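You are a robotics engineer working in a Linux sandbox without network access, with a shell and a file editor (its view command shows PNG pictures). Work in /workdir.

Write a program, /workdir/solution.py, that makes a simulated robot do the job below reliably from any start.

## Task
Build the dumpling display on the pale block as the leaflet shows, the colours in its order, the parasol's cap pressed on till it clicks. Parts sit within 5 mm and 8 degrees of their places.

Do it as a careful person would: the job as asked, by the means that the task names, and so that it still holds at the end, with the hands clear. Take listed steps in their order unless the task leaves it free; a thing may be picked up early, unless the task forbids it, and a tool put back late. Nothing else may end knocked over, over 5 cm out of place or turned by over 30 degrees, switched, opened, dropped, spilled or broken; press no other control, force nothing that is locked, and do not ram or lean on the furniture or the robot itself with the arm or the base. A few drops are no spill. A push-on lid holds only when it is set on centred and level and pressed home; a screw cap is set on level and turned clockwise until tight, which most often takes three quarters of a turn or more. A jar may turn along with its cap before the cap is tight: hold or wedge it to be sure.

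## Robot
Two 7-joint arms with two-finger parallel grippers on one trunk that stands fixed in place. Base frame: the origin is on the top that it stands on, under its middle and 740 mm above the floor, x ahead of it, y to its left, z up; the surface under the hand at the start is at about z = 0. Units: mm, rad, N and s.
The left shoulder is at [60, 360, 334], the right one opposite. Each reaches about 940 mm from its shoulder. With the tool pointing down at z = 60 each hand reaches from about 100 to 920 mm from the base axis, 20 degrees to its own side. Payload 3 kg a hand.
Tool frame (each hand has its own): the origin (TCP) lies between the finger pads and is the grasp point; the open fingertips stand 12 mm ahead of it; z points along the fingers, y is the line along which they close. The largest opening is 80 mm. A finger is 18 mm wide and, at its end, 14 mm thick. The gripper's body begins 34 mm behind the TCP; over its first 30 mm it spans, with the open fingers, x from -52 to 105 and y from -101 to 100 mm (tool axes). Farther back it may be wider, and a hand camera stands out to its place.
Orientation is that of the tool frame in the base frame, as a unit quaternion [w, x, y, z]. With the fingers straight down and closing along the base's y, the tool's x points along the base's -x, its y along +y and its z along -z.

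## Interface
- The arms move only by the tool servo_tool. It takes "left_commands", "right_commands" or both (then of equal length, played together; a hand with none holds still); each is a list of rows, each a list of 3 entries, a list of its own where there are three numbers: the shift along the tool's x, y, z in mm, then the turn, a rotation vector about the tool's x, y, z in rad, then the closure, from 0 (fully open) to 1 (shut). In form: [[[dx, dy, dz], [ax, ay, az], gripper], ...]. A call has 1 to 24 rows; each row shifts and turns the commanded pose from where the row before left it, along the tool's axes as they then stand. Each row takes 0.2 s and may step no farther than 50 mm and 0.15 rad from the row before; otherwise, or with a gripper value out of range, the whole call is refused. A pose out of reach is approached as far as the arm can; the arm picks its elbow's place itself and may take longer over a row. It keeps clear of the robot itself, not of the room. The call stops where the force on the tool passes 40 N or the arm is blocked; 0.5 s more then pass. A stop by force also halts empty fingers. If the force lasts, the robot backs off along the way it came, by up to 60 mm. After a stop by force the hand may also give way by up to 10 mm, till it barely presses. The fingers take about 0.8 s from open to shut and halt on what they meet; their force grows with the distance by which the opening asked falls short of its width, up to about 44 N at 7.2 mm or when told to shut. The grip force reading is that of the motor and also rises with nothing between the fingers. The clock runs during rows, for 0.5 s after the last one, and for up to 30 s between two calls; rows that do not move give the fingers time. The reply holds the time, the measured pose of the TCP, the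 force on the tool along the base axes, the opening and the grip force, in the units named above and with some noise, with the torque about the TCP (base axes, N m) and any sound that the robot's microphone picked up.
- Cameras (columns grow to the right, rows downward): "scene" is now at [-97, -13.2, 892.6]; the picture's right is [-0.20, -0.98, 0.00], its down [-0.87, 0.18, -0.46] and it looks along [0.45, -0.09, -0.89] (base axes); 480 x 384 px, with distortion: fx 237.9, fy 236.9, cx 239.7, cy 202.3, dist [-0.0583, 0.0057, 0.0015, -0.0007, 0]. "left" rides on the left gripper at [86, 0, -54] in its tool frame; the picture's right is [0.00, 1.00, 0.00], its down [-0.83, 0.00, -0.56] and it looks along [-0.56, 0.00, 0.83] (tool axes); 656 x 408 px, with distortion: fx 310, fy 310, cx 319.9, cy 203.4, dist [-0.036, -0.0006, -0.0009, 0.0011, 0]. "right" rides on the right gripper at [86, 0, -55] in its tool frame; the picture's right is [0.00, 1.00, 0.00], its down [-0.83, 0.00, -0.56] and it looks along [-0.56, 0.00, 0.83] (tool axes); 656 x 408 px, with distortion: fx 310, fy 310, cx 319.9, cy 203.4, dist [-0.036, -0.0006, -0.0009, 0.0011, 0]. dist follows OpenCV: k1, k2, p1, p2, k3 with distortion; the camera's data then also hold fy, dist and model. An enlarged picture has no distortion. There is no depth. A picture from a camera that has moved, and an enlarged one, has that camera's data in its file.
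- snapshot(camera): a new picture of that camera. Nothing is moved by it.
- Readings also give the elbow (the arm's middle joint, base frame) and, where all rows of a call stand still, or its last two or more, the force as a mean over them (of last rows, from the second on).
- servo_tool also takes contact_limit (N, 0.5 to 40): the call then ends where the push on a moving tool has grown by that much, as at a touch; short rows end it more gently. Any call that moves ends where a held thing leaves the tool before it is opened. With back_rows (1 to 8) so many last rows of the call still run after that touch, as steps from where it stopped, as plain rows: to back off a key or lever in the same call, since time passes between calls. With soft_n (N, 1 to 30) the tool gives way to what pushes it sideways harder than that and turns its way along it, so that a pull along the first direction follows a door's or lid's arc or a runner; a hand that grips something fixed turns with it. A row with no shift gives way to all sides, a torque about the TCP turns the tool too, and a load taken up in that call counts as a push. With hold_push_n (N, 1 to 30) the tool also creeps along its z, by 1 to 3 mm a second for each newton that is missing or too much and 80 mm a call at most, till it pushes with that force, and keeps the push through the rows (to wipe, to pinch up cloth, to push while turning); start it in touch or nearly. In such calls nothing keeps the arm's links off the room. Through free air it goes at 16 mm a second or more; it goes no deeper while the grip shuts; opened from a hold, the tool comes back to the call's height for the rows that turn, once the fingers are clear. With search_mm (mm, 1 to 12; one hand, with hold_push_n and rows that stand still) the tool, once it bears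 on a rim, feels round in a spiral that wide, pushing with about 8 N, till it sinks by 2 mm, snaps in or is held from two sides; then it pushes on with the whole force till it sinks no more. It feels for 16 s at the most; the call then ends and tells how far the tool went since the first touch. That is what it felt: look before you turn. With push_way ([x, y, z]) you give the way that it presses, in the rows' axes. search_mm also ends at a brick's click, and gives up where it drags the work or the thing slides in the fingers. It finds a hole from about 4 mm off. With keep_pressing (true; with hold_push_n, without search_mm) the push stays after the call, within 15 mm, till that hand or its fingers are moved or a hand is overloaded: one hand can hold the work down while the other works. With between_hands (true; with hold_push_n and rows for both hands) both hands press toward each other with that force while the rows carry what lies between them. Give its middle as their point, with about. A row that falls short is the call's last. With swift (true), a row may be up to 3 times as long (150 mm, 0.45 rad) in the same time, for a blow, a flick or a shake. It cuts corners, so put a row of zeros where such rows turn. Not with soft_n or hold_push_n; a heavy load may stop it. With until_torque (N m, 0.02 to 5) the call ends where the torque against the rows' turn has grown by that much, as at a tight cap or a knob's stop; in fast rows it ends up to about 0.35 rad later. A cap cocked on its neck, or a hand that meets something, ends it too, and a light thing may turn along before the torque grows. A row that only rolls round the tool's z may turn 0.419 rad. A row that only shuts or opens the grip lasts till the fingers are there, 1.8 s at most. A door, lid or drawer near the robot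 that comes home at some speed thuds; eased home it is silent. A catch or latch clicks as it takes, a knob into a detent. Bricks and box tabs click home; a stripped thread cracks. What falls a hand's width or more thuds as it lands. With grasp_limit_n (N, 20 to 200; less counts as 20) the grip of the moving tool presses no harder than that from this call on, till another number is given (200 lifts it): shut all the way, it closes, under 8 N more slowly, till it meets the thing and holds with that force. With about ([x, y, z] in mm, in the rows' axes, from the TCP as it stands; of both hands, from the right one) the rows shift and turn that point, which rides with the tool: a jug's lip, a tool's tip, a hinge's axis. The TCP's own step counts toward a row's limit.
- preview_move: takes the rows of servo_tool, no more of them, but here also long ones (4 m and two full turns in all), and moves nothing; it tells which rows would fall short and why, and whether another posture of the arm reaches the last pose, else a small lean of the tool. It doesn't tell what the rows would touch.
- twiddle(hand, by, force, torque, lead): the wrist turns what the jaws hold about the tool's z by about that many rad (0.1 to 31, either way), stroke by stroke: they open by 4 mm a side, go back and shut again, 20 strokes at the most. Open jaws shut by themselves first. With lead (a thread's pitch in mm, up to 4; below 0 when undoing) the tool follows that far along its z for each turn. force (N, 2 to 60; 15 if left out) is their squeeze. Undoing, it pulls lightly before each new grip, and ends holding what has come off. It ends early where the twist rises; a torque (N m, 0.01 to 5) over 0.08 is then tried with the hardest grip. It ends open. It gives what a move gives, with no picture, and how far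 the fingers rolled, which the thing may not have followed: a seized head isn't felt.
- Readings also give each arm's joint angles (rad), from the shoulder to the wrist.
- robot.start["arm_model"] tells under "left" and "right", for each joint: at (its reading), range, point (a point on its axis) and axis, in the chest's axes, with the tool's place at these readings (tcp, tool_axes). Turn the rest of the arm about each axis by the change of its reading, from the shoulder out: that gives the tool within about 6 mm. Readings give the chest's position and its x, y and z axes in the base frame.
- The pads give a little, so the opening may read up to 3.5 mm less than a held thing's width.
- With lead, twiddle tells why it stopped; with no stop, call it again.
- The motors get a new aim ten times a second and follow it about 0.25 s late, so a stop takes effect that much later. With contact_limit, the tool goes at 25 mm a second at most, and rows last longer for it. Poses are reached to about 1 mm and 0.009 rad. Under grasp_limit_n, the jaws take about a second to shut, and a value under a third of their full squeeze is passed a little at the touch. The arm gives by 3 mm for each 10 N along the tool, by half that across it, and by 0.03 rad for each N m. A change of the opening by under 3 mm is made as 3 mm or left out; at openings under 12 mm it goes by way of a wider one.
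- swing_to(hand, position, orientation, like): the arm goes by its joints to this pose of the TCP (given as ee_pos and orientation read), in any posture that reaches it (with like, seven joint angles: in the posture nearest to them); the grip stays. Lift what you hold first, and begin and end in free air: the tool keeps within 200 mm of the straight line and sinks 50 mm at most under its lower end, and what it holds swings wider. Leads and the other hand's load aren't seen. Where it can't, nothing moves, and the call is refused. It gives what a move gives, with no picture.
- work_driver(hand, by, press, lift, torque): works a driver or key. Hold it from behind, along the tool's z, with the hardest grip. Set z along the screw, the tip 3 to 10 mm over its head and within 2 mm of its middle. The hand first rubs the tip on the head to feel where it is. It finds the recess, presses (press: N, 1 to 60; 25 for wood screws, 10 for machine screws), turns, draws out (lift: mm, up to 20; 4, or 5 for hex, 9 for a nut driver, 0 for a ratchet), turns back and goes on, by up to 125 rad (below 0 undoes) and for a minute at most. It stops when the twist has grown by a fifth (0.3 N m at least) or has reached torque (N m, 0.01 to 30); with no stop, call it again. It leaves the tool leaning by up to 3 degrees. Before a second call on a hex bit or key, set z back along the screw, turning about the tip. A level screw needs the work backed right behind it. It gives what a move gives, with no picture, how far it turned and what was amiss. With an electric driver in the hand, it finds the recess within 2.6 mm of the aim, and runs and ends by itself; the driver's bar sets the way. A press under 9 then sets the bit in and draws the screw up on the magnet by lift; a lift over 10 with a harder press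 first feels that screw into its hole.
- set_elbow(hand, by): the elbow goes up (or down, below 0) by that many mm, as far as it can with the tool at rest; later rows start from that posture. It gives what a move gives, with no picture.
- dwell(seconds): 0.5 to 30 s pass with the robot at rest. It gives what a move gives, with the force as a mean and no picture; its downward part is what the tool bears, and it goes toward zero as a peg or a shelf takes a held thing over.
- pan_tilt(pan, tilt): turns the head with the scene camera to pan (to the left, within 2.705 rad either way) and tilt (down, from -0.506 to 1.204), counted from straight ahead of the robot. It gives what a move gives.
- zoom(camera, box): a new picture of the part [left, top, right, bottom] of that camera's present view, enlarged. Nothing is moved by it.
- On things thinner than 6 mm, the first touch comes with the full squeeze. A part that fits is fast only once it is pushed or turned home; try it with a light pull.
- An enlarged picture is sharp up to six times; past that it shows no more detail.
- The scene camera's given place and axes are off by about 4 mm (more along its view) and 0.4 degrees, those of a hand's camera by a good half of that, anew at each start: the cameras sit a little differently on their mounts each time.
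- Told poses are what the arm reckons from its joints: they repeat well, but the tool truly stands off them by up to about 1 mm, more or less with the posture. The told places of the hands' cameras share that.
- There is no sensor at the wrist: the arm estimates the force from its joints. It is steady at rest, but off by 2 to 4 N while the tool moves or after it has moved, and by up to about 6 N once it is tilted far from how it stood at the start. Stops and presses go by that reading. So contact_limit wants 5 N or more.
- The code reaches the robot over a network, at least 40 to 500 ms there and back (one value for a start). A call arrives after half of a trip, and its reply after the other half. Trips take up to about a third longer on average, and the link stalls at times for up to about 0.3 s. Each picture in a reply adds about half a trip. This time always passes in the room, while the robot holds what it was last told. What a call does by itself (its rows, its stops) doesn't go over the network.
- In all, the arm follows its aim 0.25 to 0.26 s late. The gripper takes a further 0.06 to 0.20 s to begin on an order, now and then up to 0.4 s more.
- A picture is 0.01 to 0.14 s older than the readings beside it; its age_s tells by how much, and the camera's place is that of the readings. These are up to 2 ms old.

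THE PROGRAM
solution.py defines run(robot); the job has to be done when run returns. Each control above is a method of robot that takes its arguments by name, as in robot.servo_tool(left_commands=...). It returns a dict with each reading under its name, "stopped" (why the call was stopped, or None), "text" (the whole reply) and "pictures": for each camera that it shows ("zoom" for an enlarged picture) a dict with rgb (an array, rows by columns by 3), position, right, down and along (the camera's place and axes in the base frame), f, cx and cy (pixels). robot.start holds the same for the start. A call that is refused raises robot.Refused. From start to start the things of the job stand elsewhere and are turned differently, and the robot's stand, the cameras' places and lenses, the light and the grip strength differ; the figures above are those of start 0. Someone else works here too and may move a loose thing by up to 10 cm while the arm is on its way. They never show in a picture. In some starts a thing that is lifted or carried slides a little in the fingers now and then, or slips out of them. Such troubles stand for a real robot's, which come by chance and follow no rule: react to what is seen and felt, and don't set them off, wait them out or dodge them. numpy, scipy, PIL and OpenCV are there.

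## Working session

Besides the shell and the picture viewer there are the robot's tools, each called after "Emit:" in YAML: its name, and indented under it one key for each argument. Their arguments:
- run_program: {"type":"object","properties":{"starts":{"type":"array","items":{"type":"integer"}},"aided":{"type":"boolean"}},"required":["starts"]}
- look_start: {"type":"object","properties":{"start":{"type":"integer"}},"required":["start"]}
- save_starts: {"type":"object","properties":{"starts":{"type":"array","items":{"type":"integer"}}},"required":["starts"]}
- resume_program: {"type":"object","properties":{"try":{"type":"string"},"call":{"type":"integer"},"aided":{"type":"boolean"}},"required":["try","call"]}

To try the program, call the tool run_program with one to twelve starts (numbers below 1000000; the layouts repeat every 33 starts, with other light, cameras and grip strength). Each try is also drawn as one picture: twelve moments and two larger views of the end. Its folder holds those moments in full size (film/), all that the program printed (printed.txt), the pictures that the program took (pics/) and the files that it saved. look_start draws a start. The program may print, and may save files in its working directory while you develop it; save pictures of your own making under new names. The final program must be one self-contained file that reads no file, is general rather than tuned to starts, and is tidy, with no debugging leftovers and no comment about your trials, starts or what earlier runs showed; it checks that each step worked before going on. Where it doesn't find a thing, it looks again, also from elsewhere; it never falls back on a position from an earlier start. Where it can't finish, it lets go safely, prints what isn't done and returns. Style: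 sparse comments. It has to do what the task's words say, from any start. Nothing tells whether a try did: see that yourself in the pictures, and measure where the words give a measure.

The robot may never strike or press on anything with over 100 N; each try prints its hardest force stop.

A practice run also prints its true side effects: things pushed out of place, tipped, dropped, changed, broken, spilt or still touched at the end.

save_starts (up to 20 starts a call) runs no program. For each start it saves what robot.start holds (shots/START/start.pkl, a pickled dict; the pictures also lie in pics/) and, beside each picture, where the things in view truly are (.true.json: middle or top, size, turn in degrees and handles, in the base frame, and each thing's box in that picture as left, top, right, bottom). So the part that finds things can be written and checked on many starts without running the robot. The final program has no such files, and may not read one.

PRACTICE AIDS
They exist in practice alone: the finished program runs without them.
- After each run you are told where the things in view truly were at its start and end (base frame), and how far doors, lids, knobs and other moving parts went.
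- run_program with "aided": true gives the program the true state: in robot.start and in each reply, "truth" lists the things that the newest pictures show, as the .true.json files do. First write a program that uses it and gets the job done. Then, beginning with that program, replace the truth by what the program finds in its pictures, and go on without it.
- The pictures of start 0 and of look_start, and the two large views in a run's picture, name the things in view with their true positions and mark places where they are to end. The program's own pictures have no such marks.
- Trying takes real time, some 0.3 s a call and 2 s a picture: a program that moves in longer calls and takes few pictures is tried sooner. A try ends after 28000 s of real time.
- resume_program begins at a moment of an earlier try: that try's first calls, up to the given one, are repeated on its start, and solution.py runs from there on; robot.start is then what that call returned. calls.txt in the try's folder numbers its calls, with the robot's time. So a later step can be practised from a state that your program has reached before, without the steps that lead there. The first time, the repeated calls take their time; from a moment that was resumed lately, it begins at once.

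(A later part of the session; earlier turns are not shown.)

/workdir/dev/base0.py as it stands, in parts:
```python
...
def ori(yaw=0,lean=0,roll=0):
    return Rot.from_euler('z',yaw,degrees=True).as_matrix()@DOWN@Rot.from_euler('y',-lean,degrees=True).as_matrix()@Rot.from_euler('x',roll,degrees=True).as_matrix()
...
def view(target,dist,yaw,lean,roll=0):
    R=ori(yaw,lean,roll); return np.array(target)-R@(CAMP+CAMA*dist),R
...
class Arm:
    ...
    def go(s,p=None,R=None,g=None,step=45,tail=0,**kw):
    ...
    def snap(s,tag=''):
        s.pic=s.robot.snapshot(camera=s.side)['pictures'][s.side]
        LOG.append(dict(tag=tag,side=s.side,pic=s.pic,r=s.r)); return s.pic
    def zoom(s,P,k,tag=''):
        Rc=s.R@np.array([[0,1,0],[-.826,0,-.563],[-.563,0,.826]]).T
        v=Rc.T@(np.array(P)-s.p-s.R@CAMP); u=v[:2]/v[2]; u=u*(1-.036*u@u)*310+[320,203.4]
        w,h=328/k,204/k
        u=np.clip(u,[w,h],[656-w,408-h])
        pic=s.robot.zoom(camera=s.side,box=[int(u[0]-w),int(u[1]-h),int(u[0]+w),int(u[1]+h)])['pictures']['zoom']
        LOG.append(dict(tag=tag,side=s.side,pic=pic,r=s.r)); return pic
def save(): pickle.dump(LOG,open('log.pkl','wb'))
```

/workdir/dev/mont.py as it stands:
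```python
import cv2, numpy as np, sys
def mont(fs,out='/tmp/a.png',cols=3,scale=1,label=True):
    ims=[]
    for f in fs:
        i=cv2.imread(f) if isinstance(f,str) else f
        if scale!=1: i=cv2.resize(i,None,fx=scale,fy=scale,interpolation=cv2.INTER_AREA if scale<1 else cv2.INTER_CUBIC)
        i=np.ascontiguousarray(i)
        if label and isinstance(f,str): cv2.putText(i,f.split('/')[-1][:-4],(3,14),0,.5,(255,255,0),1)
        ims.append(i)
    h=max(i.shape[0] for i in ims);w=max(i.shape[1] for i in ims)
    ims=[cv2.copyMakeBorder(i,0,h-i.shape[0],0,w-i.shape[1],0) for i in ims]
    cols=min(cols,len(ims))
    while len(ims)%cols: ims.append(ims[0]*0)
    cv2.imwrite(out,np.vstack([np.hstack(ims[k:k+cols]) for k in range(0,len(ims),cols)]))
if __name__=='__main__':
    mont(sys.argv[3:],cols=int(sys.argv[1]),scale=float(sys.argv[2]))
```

View /tmp/b.png

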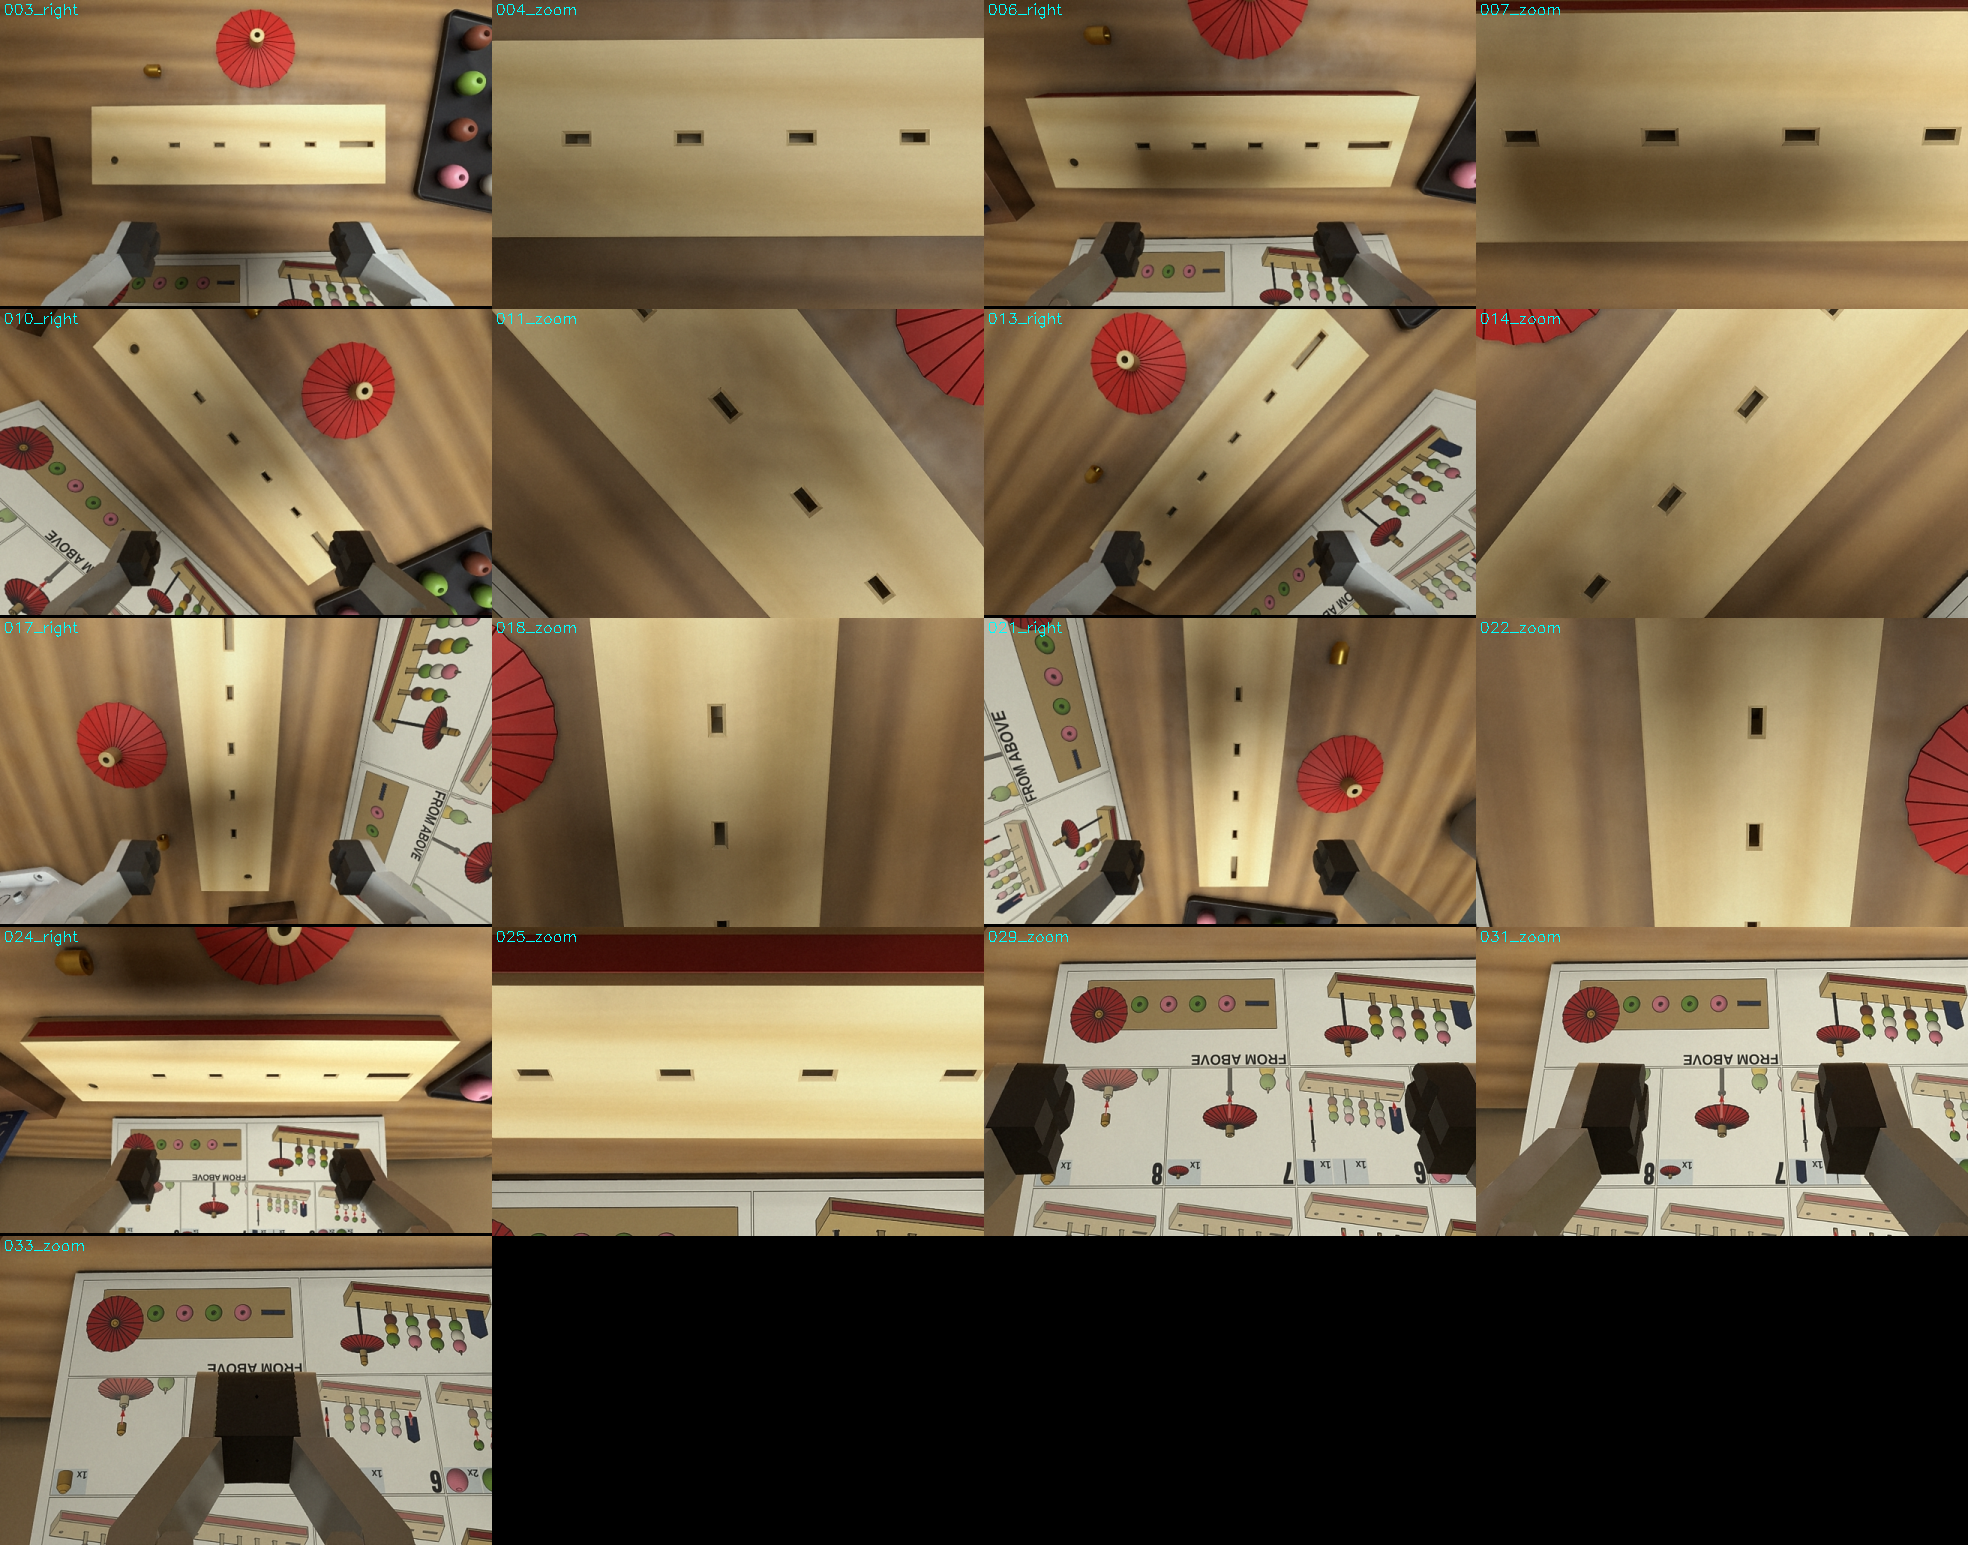

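View /tmp/a.png

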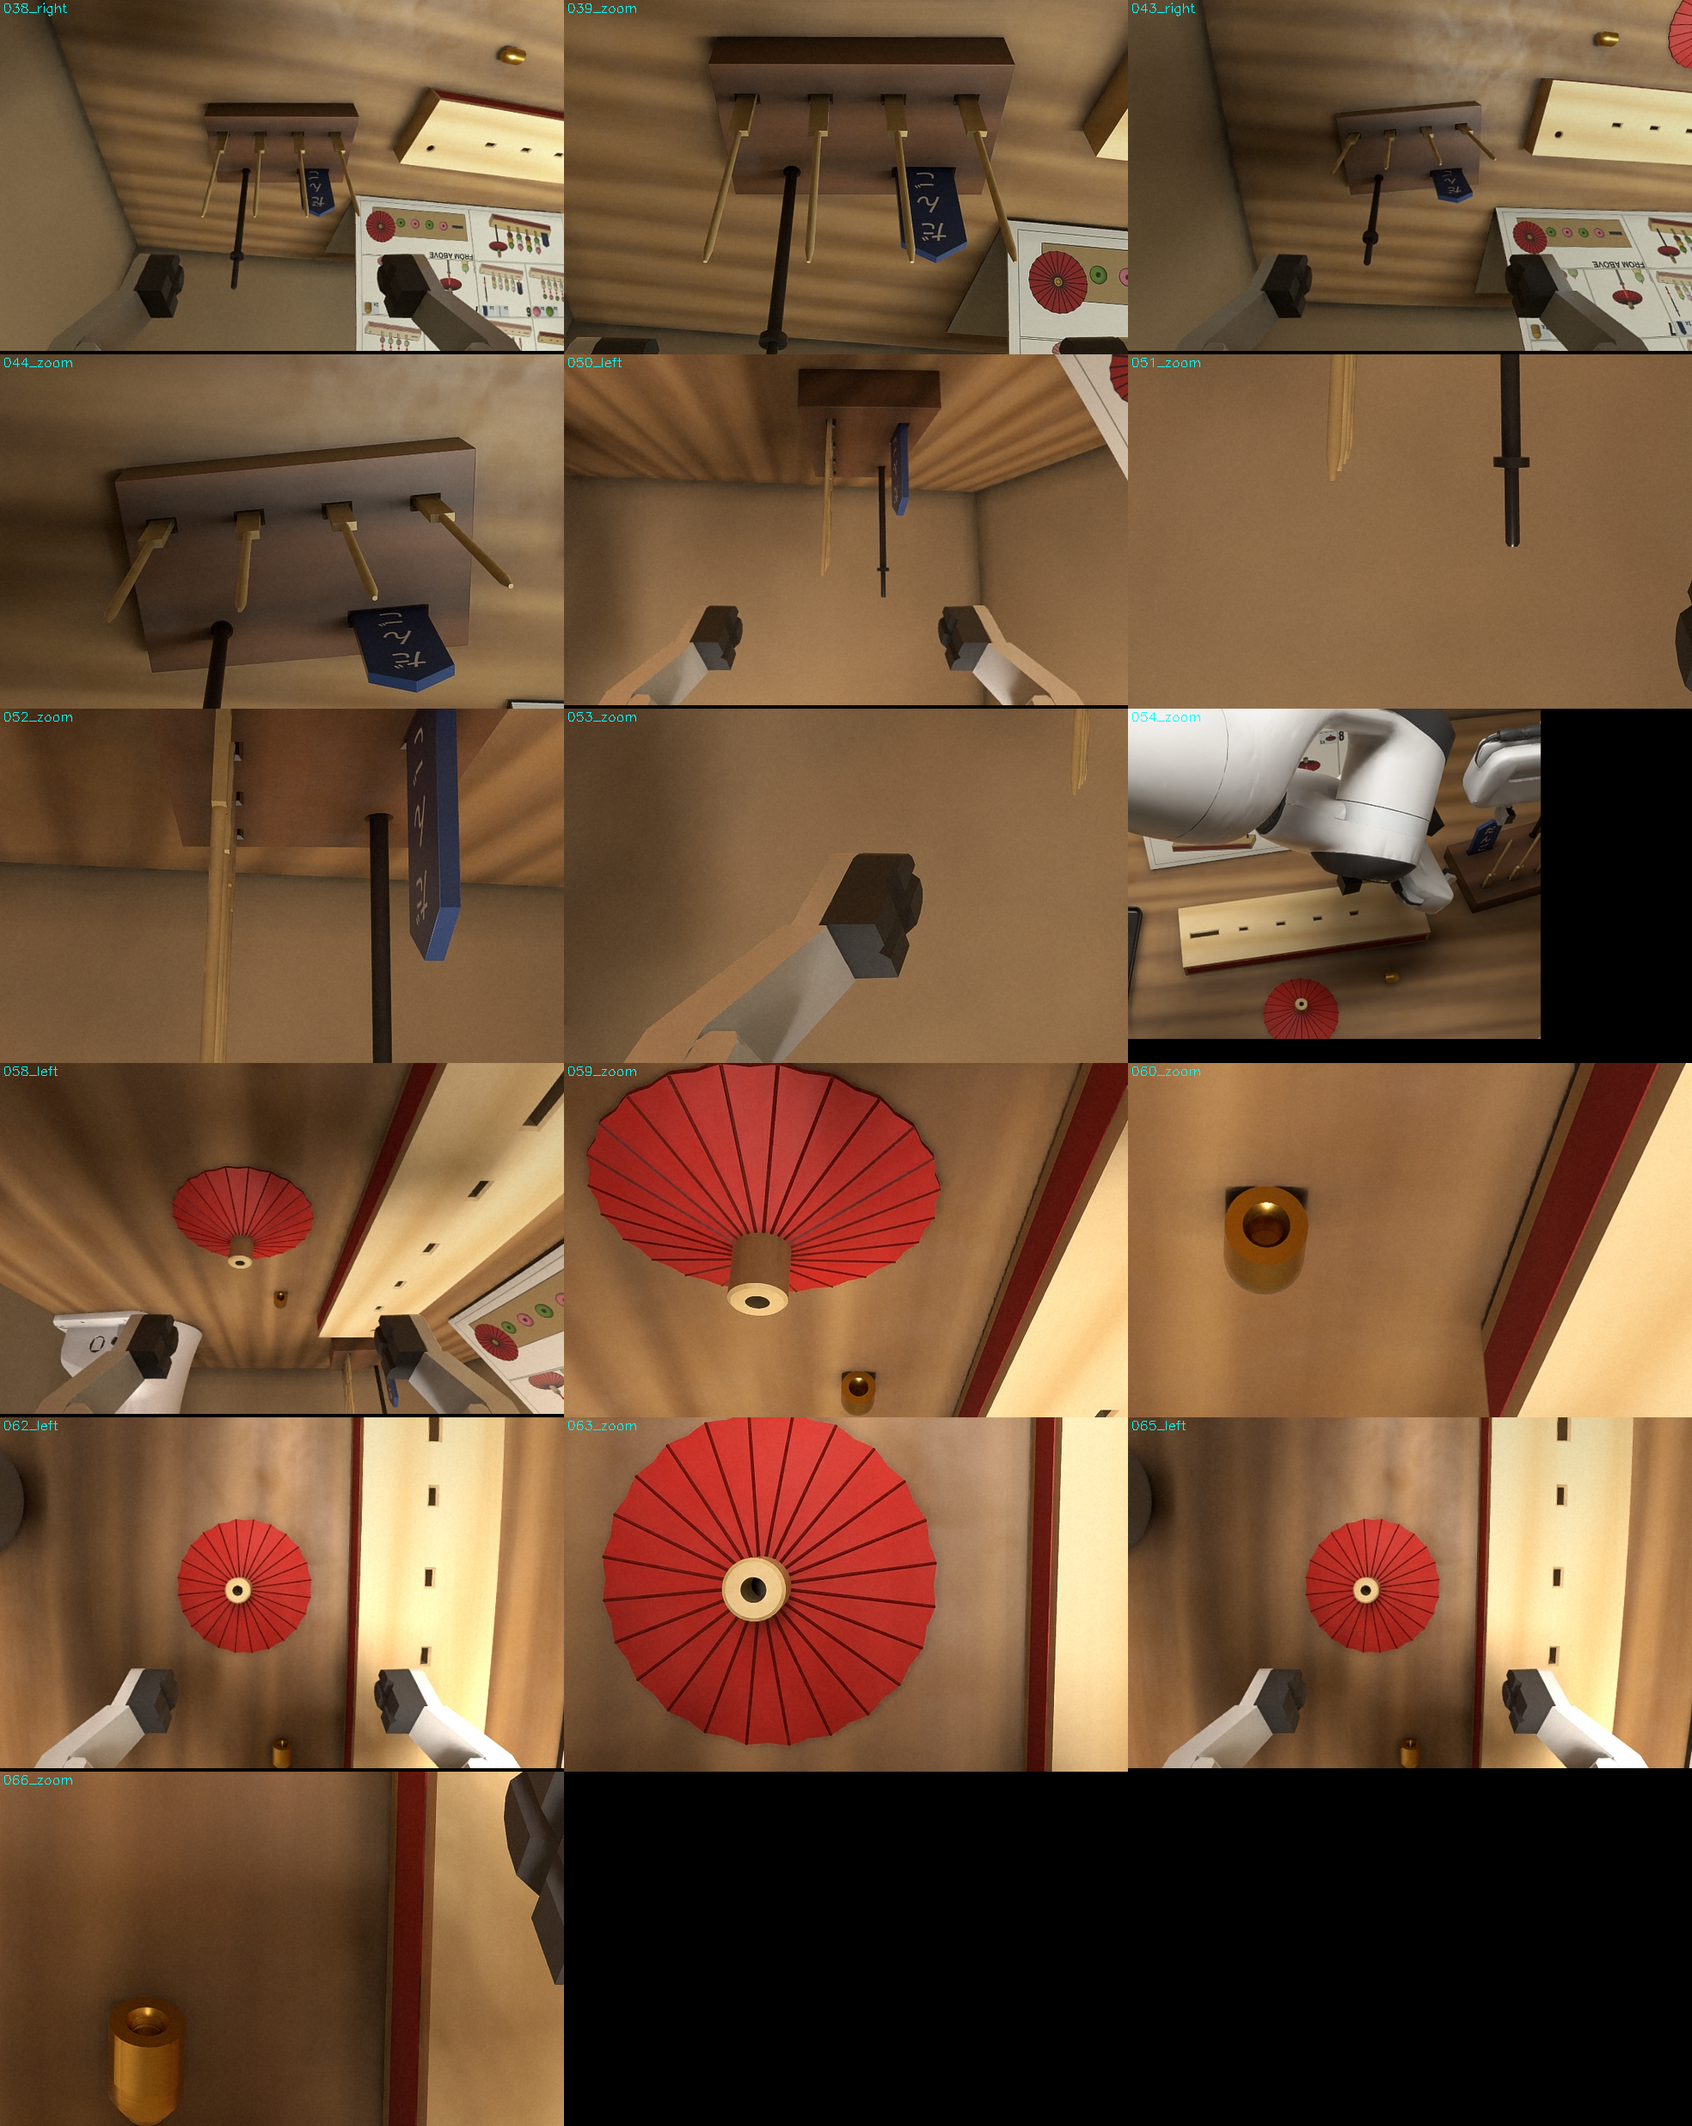

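```bash
cd /workdir; D=runs/007_start3; grep -E "^(right|left) t|stopped in|leant" $D/printed.txt | cut -c1-220; python3 -c "
import pickle
for l in pickle.load(open('$D/log.pkl','rb')):
    if l['pic']['f']<400: s=l['side'];print(l['tag'],s,l['r'][s+'_ee_pos'],l['r'][s+'_joint angles'],l['r'][s+'_elbow'])
"
cat > solution.py <<'E'
import numpy as np
def run(robot):
    seen={}
    for box in ([185,170,295,230],[290,130,350,200],[240,200,300,250],[150,95,285,195],[120,200,140,220],[20,160,80,220]):
        r=robot.zoom(camera="scene", box=box)
        for t in r['truth']: seen[t['name']]=t
    for t in seen.values(): print(t)
E
```

```text
right t 2.0 p [ 399.3 -129.2  299.8] err [-0.7  0.8 -0.2] [-0.002  0.004 -0.002] None w 79.9 F [1.9, -0.4, -0.3]
right t 3.5 p [411.4 -89.2 216.2] err [-0.1  0.8 -0.4] [-0.0027  0.0005 -0.005 ] None w 79.9 F [1.7, -1.1, -2.4]
right t 4.8 p [352.8 -90.3 170.1] err [ 0.1 -0.3 -0.9] [ 0.0003 -0.0037 -0.004 ] None w 79.9 F [2.8, -1.1, -0.8]
right t 6.9 p [372.2 -88.7 191.5] err [-0.1  0.9 -0.1] [-0.0012 -0.0064  0.0026] None w 79.9 F [0.6, 0.0, -0.7]
right t 10.2 p [372.3 -89.9 191. ] err [-0.   0.5 -0.6] [ 0.0006 -0.0018  0.    ] None w 79.9 F [2.4, -0.2, -1.1]
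right t 12.1 p [371.8 -61.9 189.2] err [-0.2  0.6  0. ] [-0.001   0.006  -0.0044] None w 79.9 F [2.0, -0.1, -0.3]
right t 17.4 p [ 371.8 -117.4  188.7] err [-0.2  0.1 -0.5] [0.0027 0.0018 0.0017] None w 79.9 F [0.5, -0.6, -1.9]
right t 20.4 p [284.6 -90.4 142.3] err [-0.2 -0.4 -0.1] [-0.0039  0.0049  0.0007] None w 79.9 F [2.2, 1.0, 0.2]
right t 22.0 p [ 329.2 -129.5  280.3] err [-0.8  0.5  0.3] [0.    0.004 0.002] None w 79.9 F [1.5, -0.1, -1.0]
right t 23.5 p [ 329.3 -129.7  280. ] err [-0.7  0.3  0. ] [-0.004  0.004  0.   ] None w 79.9 F [1.2, -0.6, -1.4]
right t 25.5 p [ 329.4 -129.7  280. ] err [-0.6  0.3  0. ] [-0.004  0.004  0.   ] None w 40.0 F [1.3, -0.3, -1.3]
right t 27.6 p [ 329.4 -129.7  280. ] err [-0.6  0.3  0. ] [-0.004  0.004  0.   ] None w 0.0 F [1.4, -0.4, -1.2]
right t 29.2 p [ 329.4 -129.7  280. ] err [-0.6  0.3  0. ] [-0.004  0.004  0.   ] None w 79.9 F [1.4, -0.4, -1.4]
right t 31.1 p [ 329.2 -430.4  300.7] err [-0.8 -0.4  0.7] [0.002 0.006 0.002] None w 79.9 F [2.5, -0.9, -1.4]
right t 32.5 p [ 293.3 -461.4  258.9] err [0.2 0.5 0.1] [ 0.0018  0.0044 -0.0025] None w 79.9 F [1.0, -0.3, -0.5]
the right forearm leant on something, up to 288 N
stopped in row 3 (right hand): the arm was blocked (forearm on something outside); the commanded pose is now the measured one
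right t 37.0 p [ 338.1 -447.3  289.5] err [-61.9 -17.3 -40.5] [0.014  0.0921 0.0701] stopped in row 3 (right hand): the arm was blocked (forearm on something outside); the commanded pose is now the measured one w 79.9 F 
the right forearm leant on something, up to 394 N
stopped in row 4 (right hand): the arm was blocked; the commanded pose is now the measured one
right t 38.2 p [ 371.6 -454.8  291.4] err [-67.3 -16.   -5.2] [ 0.0569  0.4427 -0.076 ] stopped in row 4 (right hand): the arm was blocked; the commanded pose is now the measured one w 79.9 F [-2.3, -1.9, -0.4]
right t 39.7 p [ 299.9 -300.7  329.3] err [-0.1 -0.7 -0.7] [-0.006  0.002 -0.004] None w 79.9 F [1.6, -0.7, -1.5]
the right forearm leant on something, up to 152 N
stopped in row 3 (right hand): the arm was blocked (forearm on something outside); the commanded pose is now the measured one
right t 42.1 p [ 298.7 -344.6  327.3] err [ -1.3 155.4  -2.7] [ 0.002 -0.006  0.002] stopped in row 3 (right hand): the arm was blocked (forearm on something outside); the commanded pose is now the measured one w 79.9 F 
left t 44.1 p [328.8 100.  299.7] err [-1.2  0.  -0.3] [ 0.0044  0.0036 -0.0002] None w 79.9 F [1.6, 2.0, 1.0]
left t 46.7 p [ 363.9 -260.6  176.2] err [-0.8 -0.2 -0.6] [ 0.0023 -0.0014  0.0043] None w 79.9 F [0.6, 2.2, 1.0]
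left t 49.4 p [329.4  50.2 249. ] err [-0.6  0.2 -1. ] [-0.0025  0.0001  0.0044] None w 79.9 F [2.2, 0.2, 0.0]
left t 50.8 p [254.  -12.2 109.7] err [-1.  -0.1 -0.2] [-0.0011 -0.0009  0.0016] None w 79.9 F [1.5, 2.2, 0.7]
left t 53.2 p [ 254.9 -106.5  121.2] err [-0.1  8.4 -0.4] [-0.0039  0.0757  0.0032] None w 79.9 F [-1.0, 1.7, -1.6]
left t 54.1 p [ 254.8 -106.5  121.2] err [-35.7 109.3   2.4] [ 0.192  -0.2677 -0.4836] None w 79.9 F [-1.2, 1.7, -1.5]
block right [411.4, -89.2, 216.2] [0.267, 0.152, 0.276, 2.176, 0.26, 1.347, 0.428] [175.9, -305.1, 634.1]
block right [352.8, -90.3, 170.1] [0.354, -0.096, 0.363, 2.627, 0.222, 0.752, 0.545] [93.0, -316.0, 655.9]
block right [372.2, -88.7, 191.5] [0.372, 0.012, 0.363, 2.407, -0.061, 1.075, -0.103] [125.0, -303.0, 649.1]
block right [372.3, -89.9, 191.0] [0.307, -0.136, 0.316, 2.627, 0.586, 0.763, 1.04] [85.1, -324.9, 657.9]
block right [371.8, -61.9, 189.2] [0.262, -0.15, 0.508, 2.674, 0.405, 0.515, 1.998] [73.1, -315.0, 656.9]
block right [371.8, -117.4, 188.7] [0.396, -0.162, 0.311, 2.646, -0.115, 0.768, -0.785] [75.0, -327.1, 658.9]
block right [284.6, -90.4, 142.3] [0.026, -0.36, 1.051, 3.002, -0.017, 0.154, 1.094] [-15.2, -290.0, 643.8]
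rack right [293.3, -461.4, 258.9] [0.463, -1.709, -1.026, 3.035, -1.079, 1.588, 0.211] [-193.9, -565.0, 332.9]
rack right [371.6, -454.8, 291.4] [0.834, -1.04, -0.981, 2.635, -0.749, 1.494, 0.332] [-55.8, -591.1, 533.9]
rackside left [363.9, -260.6, 176.2] [0.935, 0.534, 0.267, 1.834, 2.065, 0.11, -2.325] [178.0, 162.1, 565.9]
canopy left [254.0, -12.2, 109.7] [0.88, 0.117, 0.356, 2.684, 1.304, 0.077, -1.632] [110.0, 254.2, 639.0]
canopy left [254.9, -106.5, 121.2] [1.335, 0.457, -0.11, 1.981, -0.126, 1.201, -0.267] [119.1, 155.1, 582.0]
cap left [254.8, -106.5, 121.2] [1.335, 0.456, -0.11, 1.983, -0.126, 1.199, -0.269] [118.0, 155.2, 582.0]
```

Emit:
run_program:
  starts: [3]
  aided: true

```text
start 3: the program ran to its end; ended at 0 s after 6 calls; force stops 0; side effects: none; picture: runs/008_start3/film.png
truly, at the start (base frame, mm): bamboo stick middle [372.0, -378.0, 85.0], turned -81.0 degrees; bamboo stick middle [379.0, -422.0, 85.0], turned -81.0 degrees; bamboo stick middle [386.0, -467.0, 85.0], turned -81.0 degrees; bamboo stick middle [393.0, -511.0, 85.0], turned -81.0 degrees; green dumpling middle [281.0, 209.0, 18.0], turned -102.0 degrees; white dumpling middle [415.0, 245.0, 18.0], turned -102.0 degrees; pink dumpling middle [245.0, 343.0, 18.0], turned -102.0 degrees; brown dumpling middle [341.0, 197.0, 18.0], turned -102.0 degrees; yellow dumpling middle [305.0, 331.0, 18.0], turned -102.0 degrees; green dumpling middle [366.0, 318.0, 18.0], turned -102.0 degrees; green dumpling middle [232.0, 282.0, 18.0], turned -102.0 degrees; white dumpling middle [354.0, 257.0, 18.0], turned -102.0 degrees; pink dumpling middle [402.0, 184.0, 18.0], turned -102.0 degrees; brown dumpling middle [220.0, 221.0, 18.0], turned -102.0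 degrees; yellow dumpling middle [427.0, 306.0, 18.0], turned -102.0 degrees; green dumpling middle [293.0, 270.0, 18.0], turned -102.0 degrees
truly, at the end (base frame, mm): bamboo stick middle [372.0, -378.0, 85.0], turned -81.0 degrees; bamboo stick middle [379.0, -422.0, 85.0], turned -81.0 degrees; bamboo stick middle [386.0, -467.0, 85.0], turned -81.0 degrees; bamboo stick middle [393.0, -511.0, 85.0], turned -81.0 degrees; green dumpling middle [281.0, 209.0, 18.0], turned -102.0 degrees; white dumpling middle [415.0, 245.0, 18.0], turned -102.0 degrees; pink dumpling middle [245.0, 343.0, 18.0], turned -102.0 degrees; brown dumpling middle [341.0, 197.0, 18.0], turned -102.0 degrees; yellow dumpling middle [305.0, 331.0, 18.0], turned -102.0 degrees; green dumpling middle [366.0, 318.0, 18.0], turned -102.0 degrees; green dumpling middle [232.0, 282.0, 18.0], turned -102.0 degrees; white dumpling middle [354.0, 257.0, 18.0], turned -102.0 degrees; pink dumpling middle [402.0, 184.0, 18.0], turned -102.0 degrees; brown dumpling middle [220.0, 221.0, 18.0], turned -102.0 degrees; yellow dumpling middle [427.0, 306.0, 18.0], turned -102.0 degrees; green dumpling middle [293.0, 270.0, 18.0], turned -102.0 degrees
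{'name': 'bamboo stick', 'centre': [393.0, -511.0, 85.0], 'size': [11.0, 4.0, 150.0], 'yaw': -81.0, 'tilt': 2, 'foot_top_z': [10.0, 160.0]}
{'name': 'green dumpling', 'centre': [293.0, 270.0, 18.0], 'size': [32.0, 32.0, 27.0], 'yaw': -102.0, 'tilt': 0, 'foot_top_z': [4.0, 31.0]}
{'name': 'white dumpling', 'centre': [354.0, 257.0, 18.0], 'size': [32.0, 32.0, 27.0], 'yaw': -102.0, 'tilt': 0, 'foot_top_z': [4.0, 31.0]}
{'name': 'pink dumpling', 'centre': [402.0, 184.0, 18.0], 'size': [32.0, 32.0, 27.0], 'yaw': -102.0, 'tilt': 0, 'foot_top_z': [4.0, 31.0]}
{'name': 'brown dumpling', 'centre': [220.0, 221.0, 18.0], 'size': [32.0, 32.0, 27.0], 'yaw': -102.0, 'tilt': 0, 'foot_top_z': [4.0, 31.0]}
{'name': 'yellow dumpling', 'centre': [427.0, 306.0, 18.0], 'size': [32.0, 32.0, 27.0], 'yaw': -102.0, 'tilt': 0, 'foot_top_z': [4.0, 31.0]}
```

View /workdir/runs/007_start3/film.png

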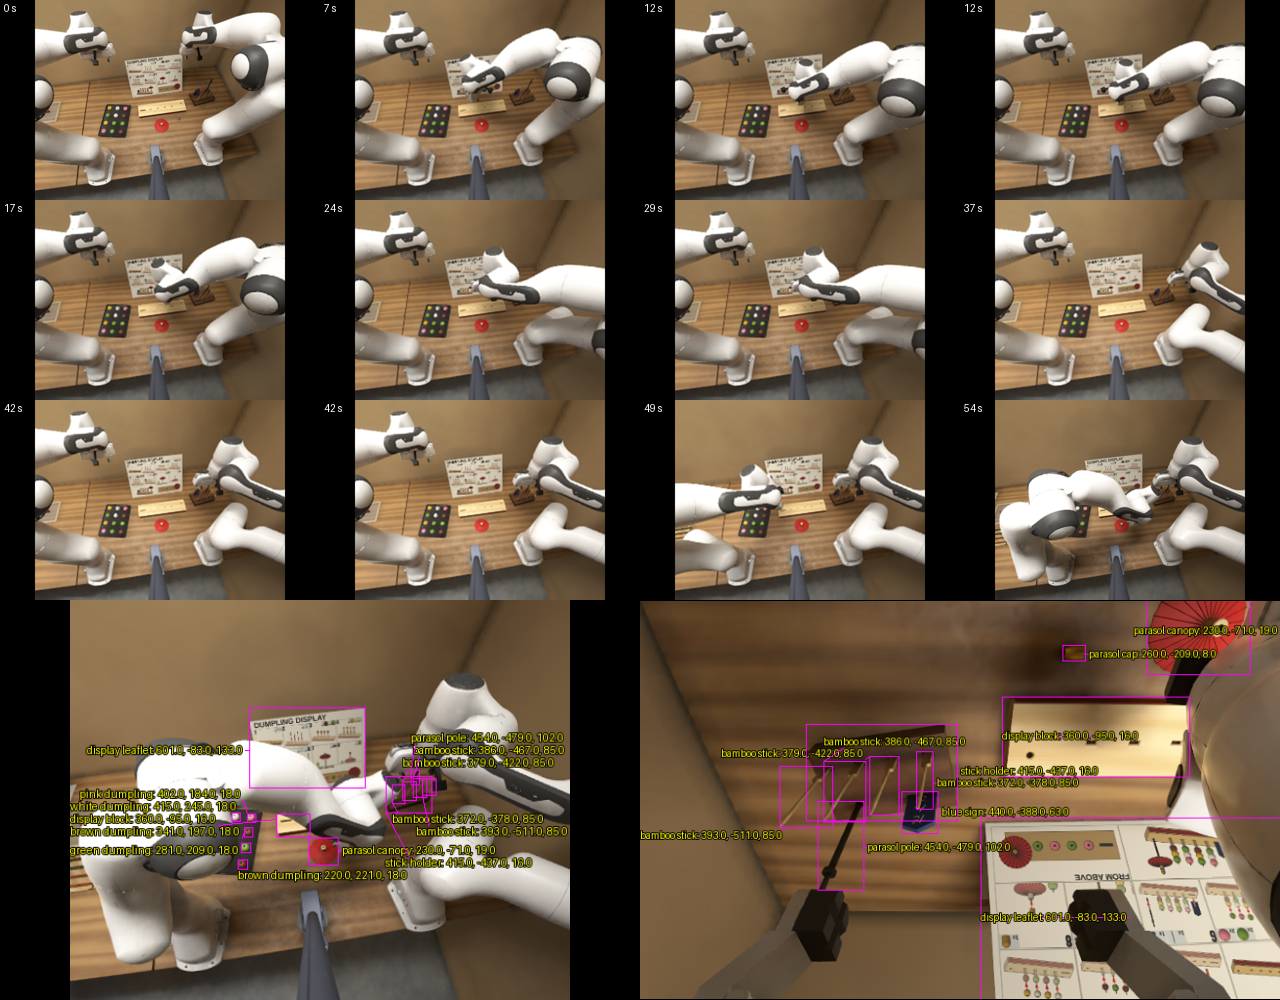

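```bash
cd /workdir; cat dev/base0.py > solution.py; cat >> solution.py <<'E'
def run(robot):
    L=Arm(robot,'left');R=Arm(robot,'right')
    seen={}
    def note(r):
        for t in r.get('truth',[]): seen[t['name']]=t
    R.go([430,-330,300],ori(0)); note(robot.snapshot(camera='right'))
    R.go([400,-200,300],ori(0,-25)); note(robot.snapshot(camera='right'))
    for t in seen.values(): print(t)
    R.go([420,-160,300],ori(0),g=.6)
    L.go([420,200,320],ori(-90,30))
    L.go(*view([420,-160,370],330,-90,56)); L.snap('hand'); L.zoom([420,-160,350],2,'hand')
    R.go(R=ori(90)); L.snap('hand'); L.zoom([420,-160,350],2,'hand')
    R.go(R=ori(0)); R.go(R=ori(-90)); L.snap('hand'); L.zoom([420,-160,350],2,'hand')
    R.go(R=ori(-45)); L.snap('hand');
    R.go(R=ori(0));
    R.go([430,-400,330],ori(0))
    L.go([330,150,320],ori(-60,30))
    L.go([330,50,250],ori(-81,20))
    C=np.array([230,-71,15])
    L.go(*view(C,260,-70,30)); L.snap('canopy'); L.zoom(C,3,'cz'); L.zoom([260,-209,8],6,'cap')
    L.go([330,0,250],ori(-60,0))
    C=[260,-209,8]
    L.go([300,-120,200],ori(0,0))
    L.go(*view(C,190,0,-25)); L.snap('cap'); L.zoom(C,6,'cz')
    L.go([330,0,250],ori(0,0))
    L.go([400,250,250],ori(0,0)); note(robot.snapshot(camera='left'))
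    C=[354,257,18]
    L.go(*view(C,170,0,-34)); L.snap('bead'); L.zoom(C,5,'cz')
    L.go(*view(C,260,-90,25)); L.snap('bead'); L.zoom(C,5,'cz')
    for t in seen.values(): print(t)
    save()
E
```

```text
(no output)
```

Emit:
run_program:
  starts: [3]
  aided: true

```text
start 3: the program ran to its end; ended at 44 s after 40 calls; force stops 0; side effects: none; picture: runs/009_start3/film.png
truly, at the start (base frame, mm): bamboo stick middle [372.0, -378.0, 85.0], turned -81.0 degrees; bamboo stick middle [379.0, -422.0, 85.0], turned -81.0 degrees; bamboo stick middle [386.0, -467.0, 85.0], turned -81.0 degrees; bamboo stick middle [393.0, -511.0, 85.0], turned -81.0 degrees; green dumpling middle [281.0, 209.0, 18.0], turned -102.0 degrees; white dumpling middle [415.0, 245.0, 18.0], turned -102.0 degrees; pink dumpling middle [245.0, 343.0, 18.0], turned -102.0 degrees; brown dumpling middle [341.0, 197.0, 18.0], turned -102.0 degrees; yellow dumpling middle [305.0, 331.0, 18.0], turned -102.0 degrees; green dumpling middle [366.0, 318.0, 18.0], turned -102.0 degrees; green dumpling middle [232.0, 282.0, 18.0], turned -102.0 degrees; white dumpling middle [354.0, 257.0, 18.0], turned -102.0 degrees; pink dumpling middle [402.0, 184.0, 18.0], turned -102.0 degrees; brown dumpling middle [220.0, 221.0, 18.0], turned -102.0 degrees; yellow dumpling middle [427.0, 306.0, 18.0], turned -102.0 degrees; green dumpling middle [293.0, 270.0, 18.0], turned -102.0 degrees
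truly, at the end (base frame, mm): bamboo stick middle [372.0, -378.0, 85.0], turned -81.0 degrees; bamboo stick middle [379.0, -422.0, 85.0], turned -81.0 degrees; bamboo stick middle [386.0, -467.0, 85.0], turned -81.0 degrees; bamboo stick middle [393.0, -511.0, 85.0], turned -81.0 degrees; green dumpling middle [281.0, 209.0, 18.0], turned -102.0 degrees; white dumpling middle [415.0, 245.0, 18.0], turned -102.0 degrees; pink dumpling middle [245.0, 343.0, 18.0], turned -102.0 degrees; brown dumpling middle [341.0, 197.0, 18.0], turned -102.0 degrees; yellow dumpling middle [305.0, 331.0, 18.0], turned -102.0 degrees; green dumpling middle [366.0, 318.0, 18.0], turned -102.0 degrees; green dumpling middle [232.0, 282.0, 18.0], turned -102.0 degrees; white dumpling middle [354.0, 257.0, 18.0], turned -102.0 degrees; pink dumpling middle [402.0, 184.0, 18.0], turned -102.0 degrees; brown dumpling middle [220.0, 221.0, 18.0], turned -102.0 degrees; yellow dumpling middle [427.0, 306.0, 18.0], turned -102.0 degrees; green dumpling middle [293.0, 270.0, 18.0], turned -102.0 degrees
0.3 -159.7  299.2] err [ 0.3  0.3 -0.8] [ 0.    -0.002 -0.004] None w 31.9 F [0.6, 1.2, -1.0]
right t 17.7 p [ 420.3 -160.1  299.3] err [ 0.3 -0.1 -0.7] [-0.0028 -0.     -0.0057] None w 31.9 F [0.7, -0.5, -1.2]
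right t 19.6 p [ 420.3 -159.9  299.3] err [ 0.3  0.1 -0.7] [-0.0008 -0.0018  0.0014] None w 31.9 F [2.7, 0.4, -1.0]
right t 21.4 p [ 420.2 -160.1  299.3] err [ 0.2 -0.1 -0.7] [ 0.    -0.002  0.   ] None w 31.9 F [2.1, 0.8, -0.6]
right t 23.3 p [ 430.  -400.   329.2] err [ 0.   0.  -0.8] [ 0.002 -0.004 -0.004] None w 31.9 F [1.2, 0.3, -0.9]
left t 24.8 p [329.6 150.8 319.5] err [-0.4  0.8 -0.5] [0.0001 0.0002 0.005 ] None w 79.9 F [1.4, 1.2, 1.7]
left t 26.0 p [329.4  49.9 250. ] err [-0.6 -0.1  0. ] [-0.0003 -0.0027 -0.0004] None w 79.9 F [0.6, 2.0, 1.7]
left t 28.1 p [184.2  53.9 123.5] err [-0.5  0.5 -0.1] [ 0.0002 -0.0007 -0.002 ] None w 79.9 F [2.1, 1.6, 1.2]
left t 31.4 p [330.2   0.9 250.4] err [0.2 0.9 0.4] [-0.0003 -0.0045 -0.    ] None w 79.9 F [-0.6, 1.6, -1.6]
left t 33.6 p [ 299.8 -120.3  200.5] err [-0.2 -0.3  0.5] [ 0.006 -0.002  0.002] None w 79.9 F [0.6, 1.6, -0.7]
left t 34.9 p [ 284.1 -209.1  109.4] err [-0.2 -0.1 -0.3] [ 0.0009 -0.0012 -0.0039] None w 79.9 F [1.0, 0.0, -0.2]
left t 36.8 p [330.1  -0.  250.4] err [ 0.1 -0.   0.4] [-0.004  0.002  0.002] None w 79.9 F [0.4, 0.6, -2.1]
left t 38.6 p [399.2 250.1 250.2] err [-0.8  0.1  0.2] [-0.004 -0.002  0.   ] None w 79.9 F [0.4, 0.3, -0.3]
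left t 40.2 p [393.5 257.4  94.4] err [-0.5  0.4 -0.3] [-0.0013 -0.0014 -0.0025] None w 79.9 F [1.8, -0.6, -0.5]
left t 43.5 p [353.6 379.3 138.2] err [-0.4 -0.2  0.5] [0.0044 0.0012 0.0005] None w 79.9 F [2.2, 1.3, -0.7]
{'name': 'bamboo stick', 'centre': [393.0, -511.0, 85.0], 'size': [11.0, 4.0, 150.0], 'yaw': -81.0, 'tilt': 2, 'foot_top_z': [10.0, 160.0]}
{'name': 'green dumpling', 'centre': [293.0, 270.0, 18.0], 'size': [32.0, 32.0, 27.0], 'yaw': -102.0, 'tilt': 0, 'foot_top_z': [4.0, 31.0]}
{'name': 'white dumpling', 'centre': [354.0, 257.0, 18.0], 'size': [32.0, 32.0, 27.0], 'yaw': -102.0, 'tilt': 0, 'foot_top_z': [4.0, 31.0]}
{'name': 'pink dumpling', 'centre': [402.0, 184.0, 18.0], 'size': [32.0, 32.0, 27.0], 'yaw': -102.0, 'tilt': 0, 'foot_top_z': [4.0, 31.0]}
{'name': 'brown dumpling', 'centre': [220.0, 221.0, 18.0], 'size': [32.0, 32.0, 27.0], 'yaw': -102.0, 'tilt': 0, 'foot_top_z': [4.0, 31.0]}
{'name': 'yellow dumpling', 'centre': [427.0, 306.0, 18.0], 'size': [32.0, 32.0, 27.0], 'yaw': -102.0, 'tilt': 0, 'foot_top_z': [4.0, 31.0]}
```

```bash
cd /workdir; D=$(ls -d runs/* | tail -1); grep -E "^(right|left) t|stopped in|leant" $D/printed.txt | cut -c1-160;  python3 dev/mont.py 4 0.75 $(ls $D/pics/*.png | grep -v 000_ | tail -n +3)
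```

```text
right t 1.4 p [ 429.6 -329.9  299.7] err [-0.4  0.1 -0.3] [ 0.     0.006 -0.002] None w 79.9 F [1.9, 0.3, -1.4]
right t 2.8 p [ 399.8 -200.   299.6] err [-0.2  0.  -0.4] [-0.0015  0.0051 -0.0024] None w 79.9 F [2.5, -1.5, -1.6]
right t 4.2 p [ 420.1 -159.9  300.2] err [0.1 0.1 0.2] [-0.002 -0.002  0.004] None w 31.9 F [1.9, -0.2, -0.8]
left t 7.2 p [419.6 199.9 319.7] err [-0.4 -0.1 -0.3] [ 0.0024  0.0058 -0.0021] None w 79.9 F [2.5, 0.9, -0.4]
left t 8.5 p [419.9  76.9 409.1] err [-0.1  0.3 -0.1] [ 0.0007 -0.0014  0.0044] None w 79.9 F [1.1, 1.6, -0.5]
right t 11.6 p [ 420.  -159.8  299.7] err [ 0.   0.2 -0.3] [-0.     -0.0028  0.0057] None w 31.9 F [0.5, -1.4, -0.6]
right t 14.7 p [ 420.3 -159.7  299.2] err [ 0.3  0.3 -0.8] [ 0.    -0.002 -0.004] None w 31.9 F [0.6, 1.2, -1.0]
right t 17.7 p [ 420.3 -160.1  299.3] err [ 0.3 -0.1 -0.7] [-0.0028 -0.     -0.0057] None w 31.9 F [0.7, -0.5, -1.2]
right t 19.6 p [ 420.3 -159.9  299.3] err [ 0.3  0.1 -0.7] [-0.0008 -0.0018  0.0014] None w 31.9 F [2.7, 0.4, -1.0]
right t 21.4 p [ 420.2 -160.1  299.3] err [ 0.2 -0.1 -0.7] [ 0.    -0.002  0.   ] None w 31.9 F [2.1, 0.8, -0.6]
right t 23.3 p [ 430.  -400.   329.2] err [ 0.   0.  -0.8] [ 0.002 -0.004 -0.004] None w 31.9 F [1.2, 0.3, -0.9]
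left t 24.8 p [329.6 150.8 319.5] err [-0.4  0.8 -0.5] [0.0001 0.0002 0.005 ] None w 79.9 F [1.4, 1.2, 1.7]
left t 26.0 p [329.4  49.9 250. ] err [-0.6 -0.1  0. ] [-0.0003 -0.0027 -0.0004] None w 79.9 F [0.6, 2.0, 1.7]
left t 28.1 p [184.2  53.9 123.5] err [-0.5  0.5 -0.1] [ 0.0002 -0.0007 -0.002 ] None w 79.9 F [2.1, 1.6, 1.2]
left t 31.4 p [330.2   0.9 250.4] err [0.2 0.9 0.4] [-0.0003 -0.0045 -0.    ] None w 79.9 F [-0.6, 1.6, -1.6]
left t 33.6 p [ 299.8 -120.3  200.5] err [-0.2 -0.3  0.5] [ 0.006 -0.002  0.002] None w 79.9 F [0.6, 1.6, -0.7]
left t 34.9 p [ 284.1 -209.1  109.4] err [-0.2 -0.1 -0.3] [ 0.0009 -0.0012 -0.0039] None w 79.9 F [1.0, 0.0, -0.2]
left t 36.8 p [330.1  -0.  250.4] err [ 0.1 -0.   0.4] [-0.004  0.002  0.002] None w 79.9 F [0.4, 0.6, -2.1]
left t 38.6 p [399.2 250.1 250.2] err [-0.8  0.1  0.2] [-0.004 -0.002  0.   ] None w 79.9 F [0.4, 0.3, -0.3]
left t 40.2 p [393.5 257.4  94.4] err [-0.5  0.4 -0.3] [-0.0013 -0.0014 -0.0025] None w 79.9 F [1.8, -0.6, -0.5]
left t 43.5 p [353.6 379.3 138.2] err [-0.4 -0.2  0.5] [0.0044 0.0012 0.0005] None w 79.9 F [2.2, 1.3, -0.7]
```

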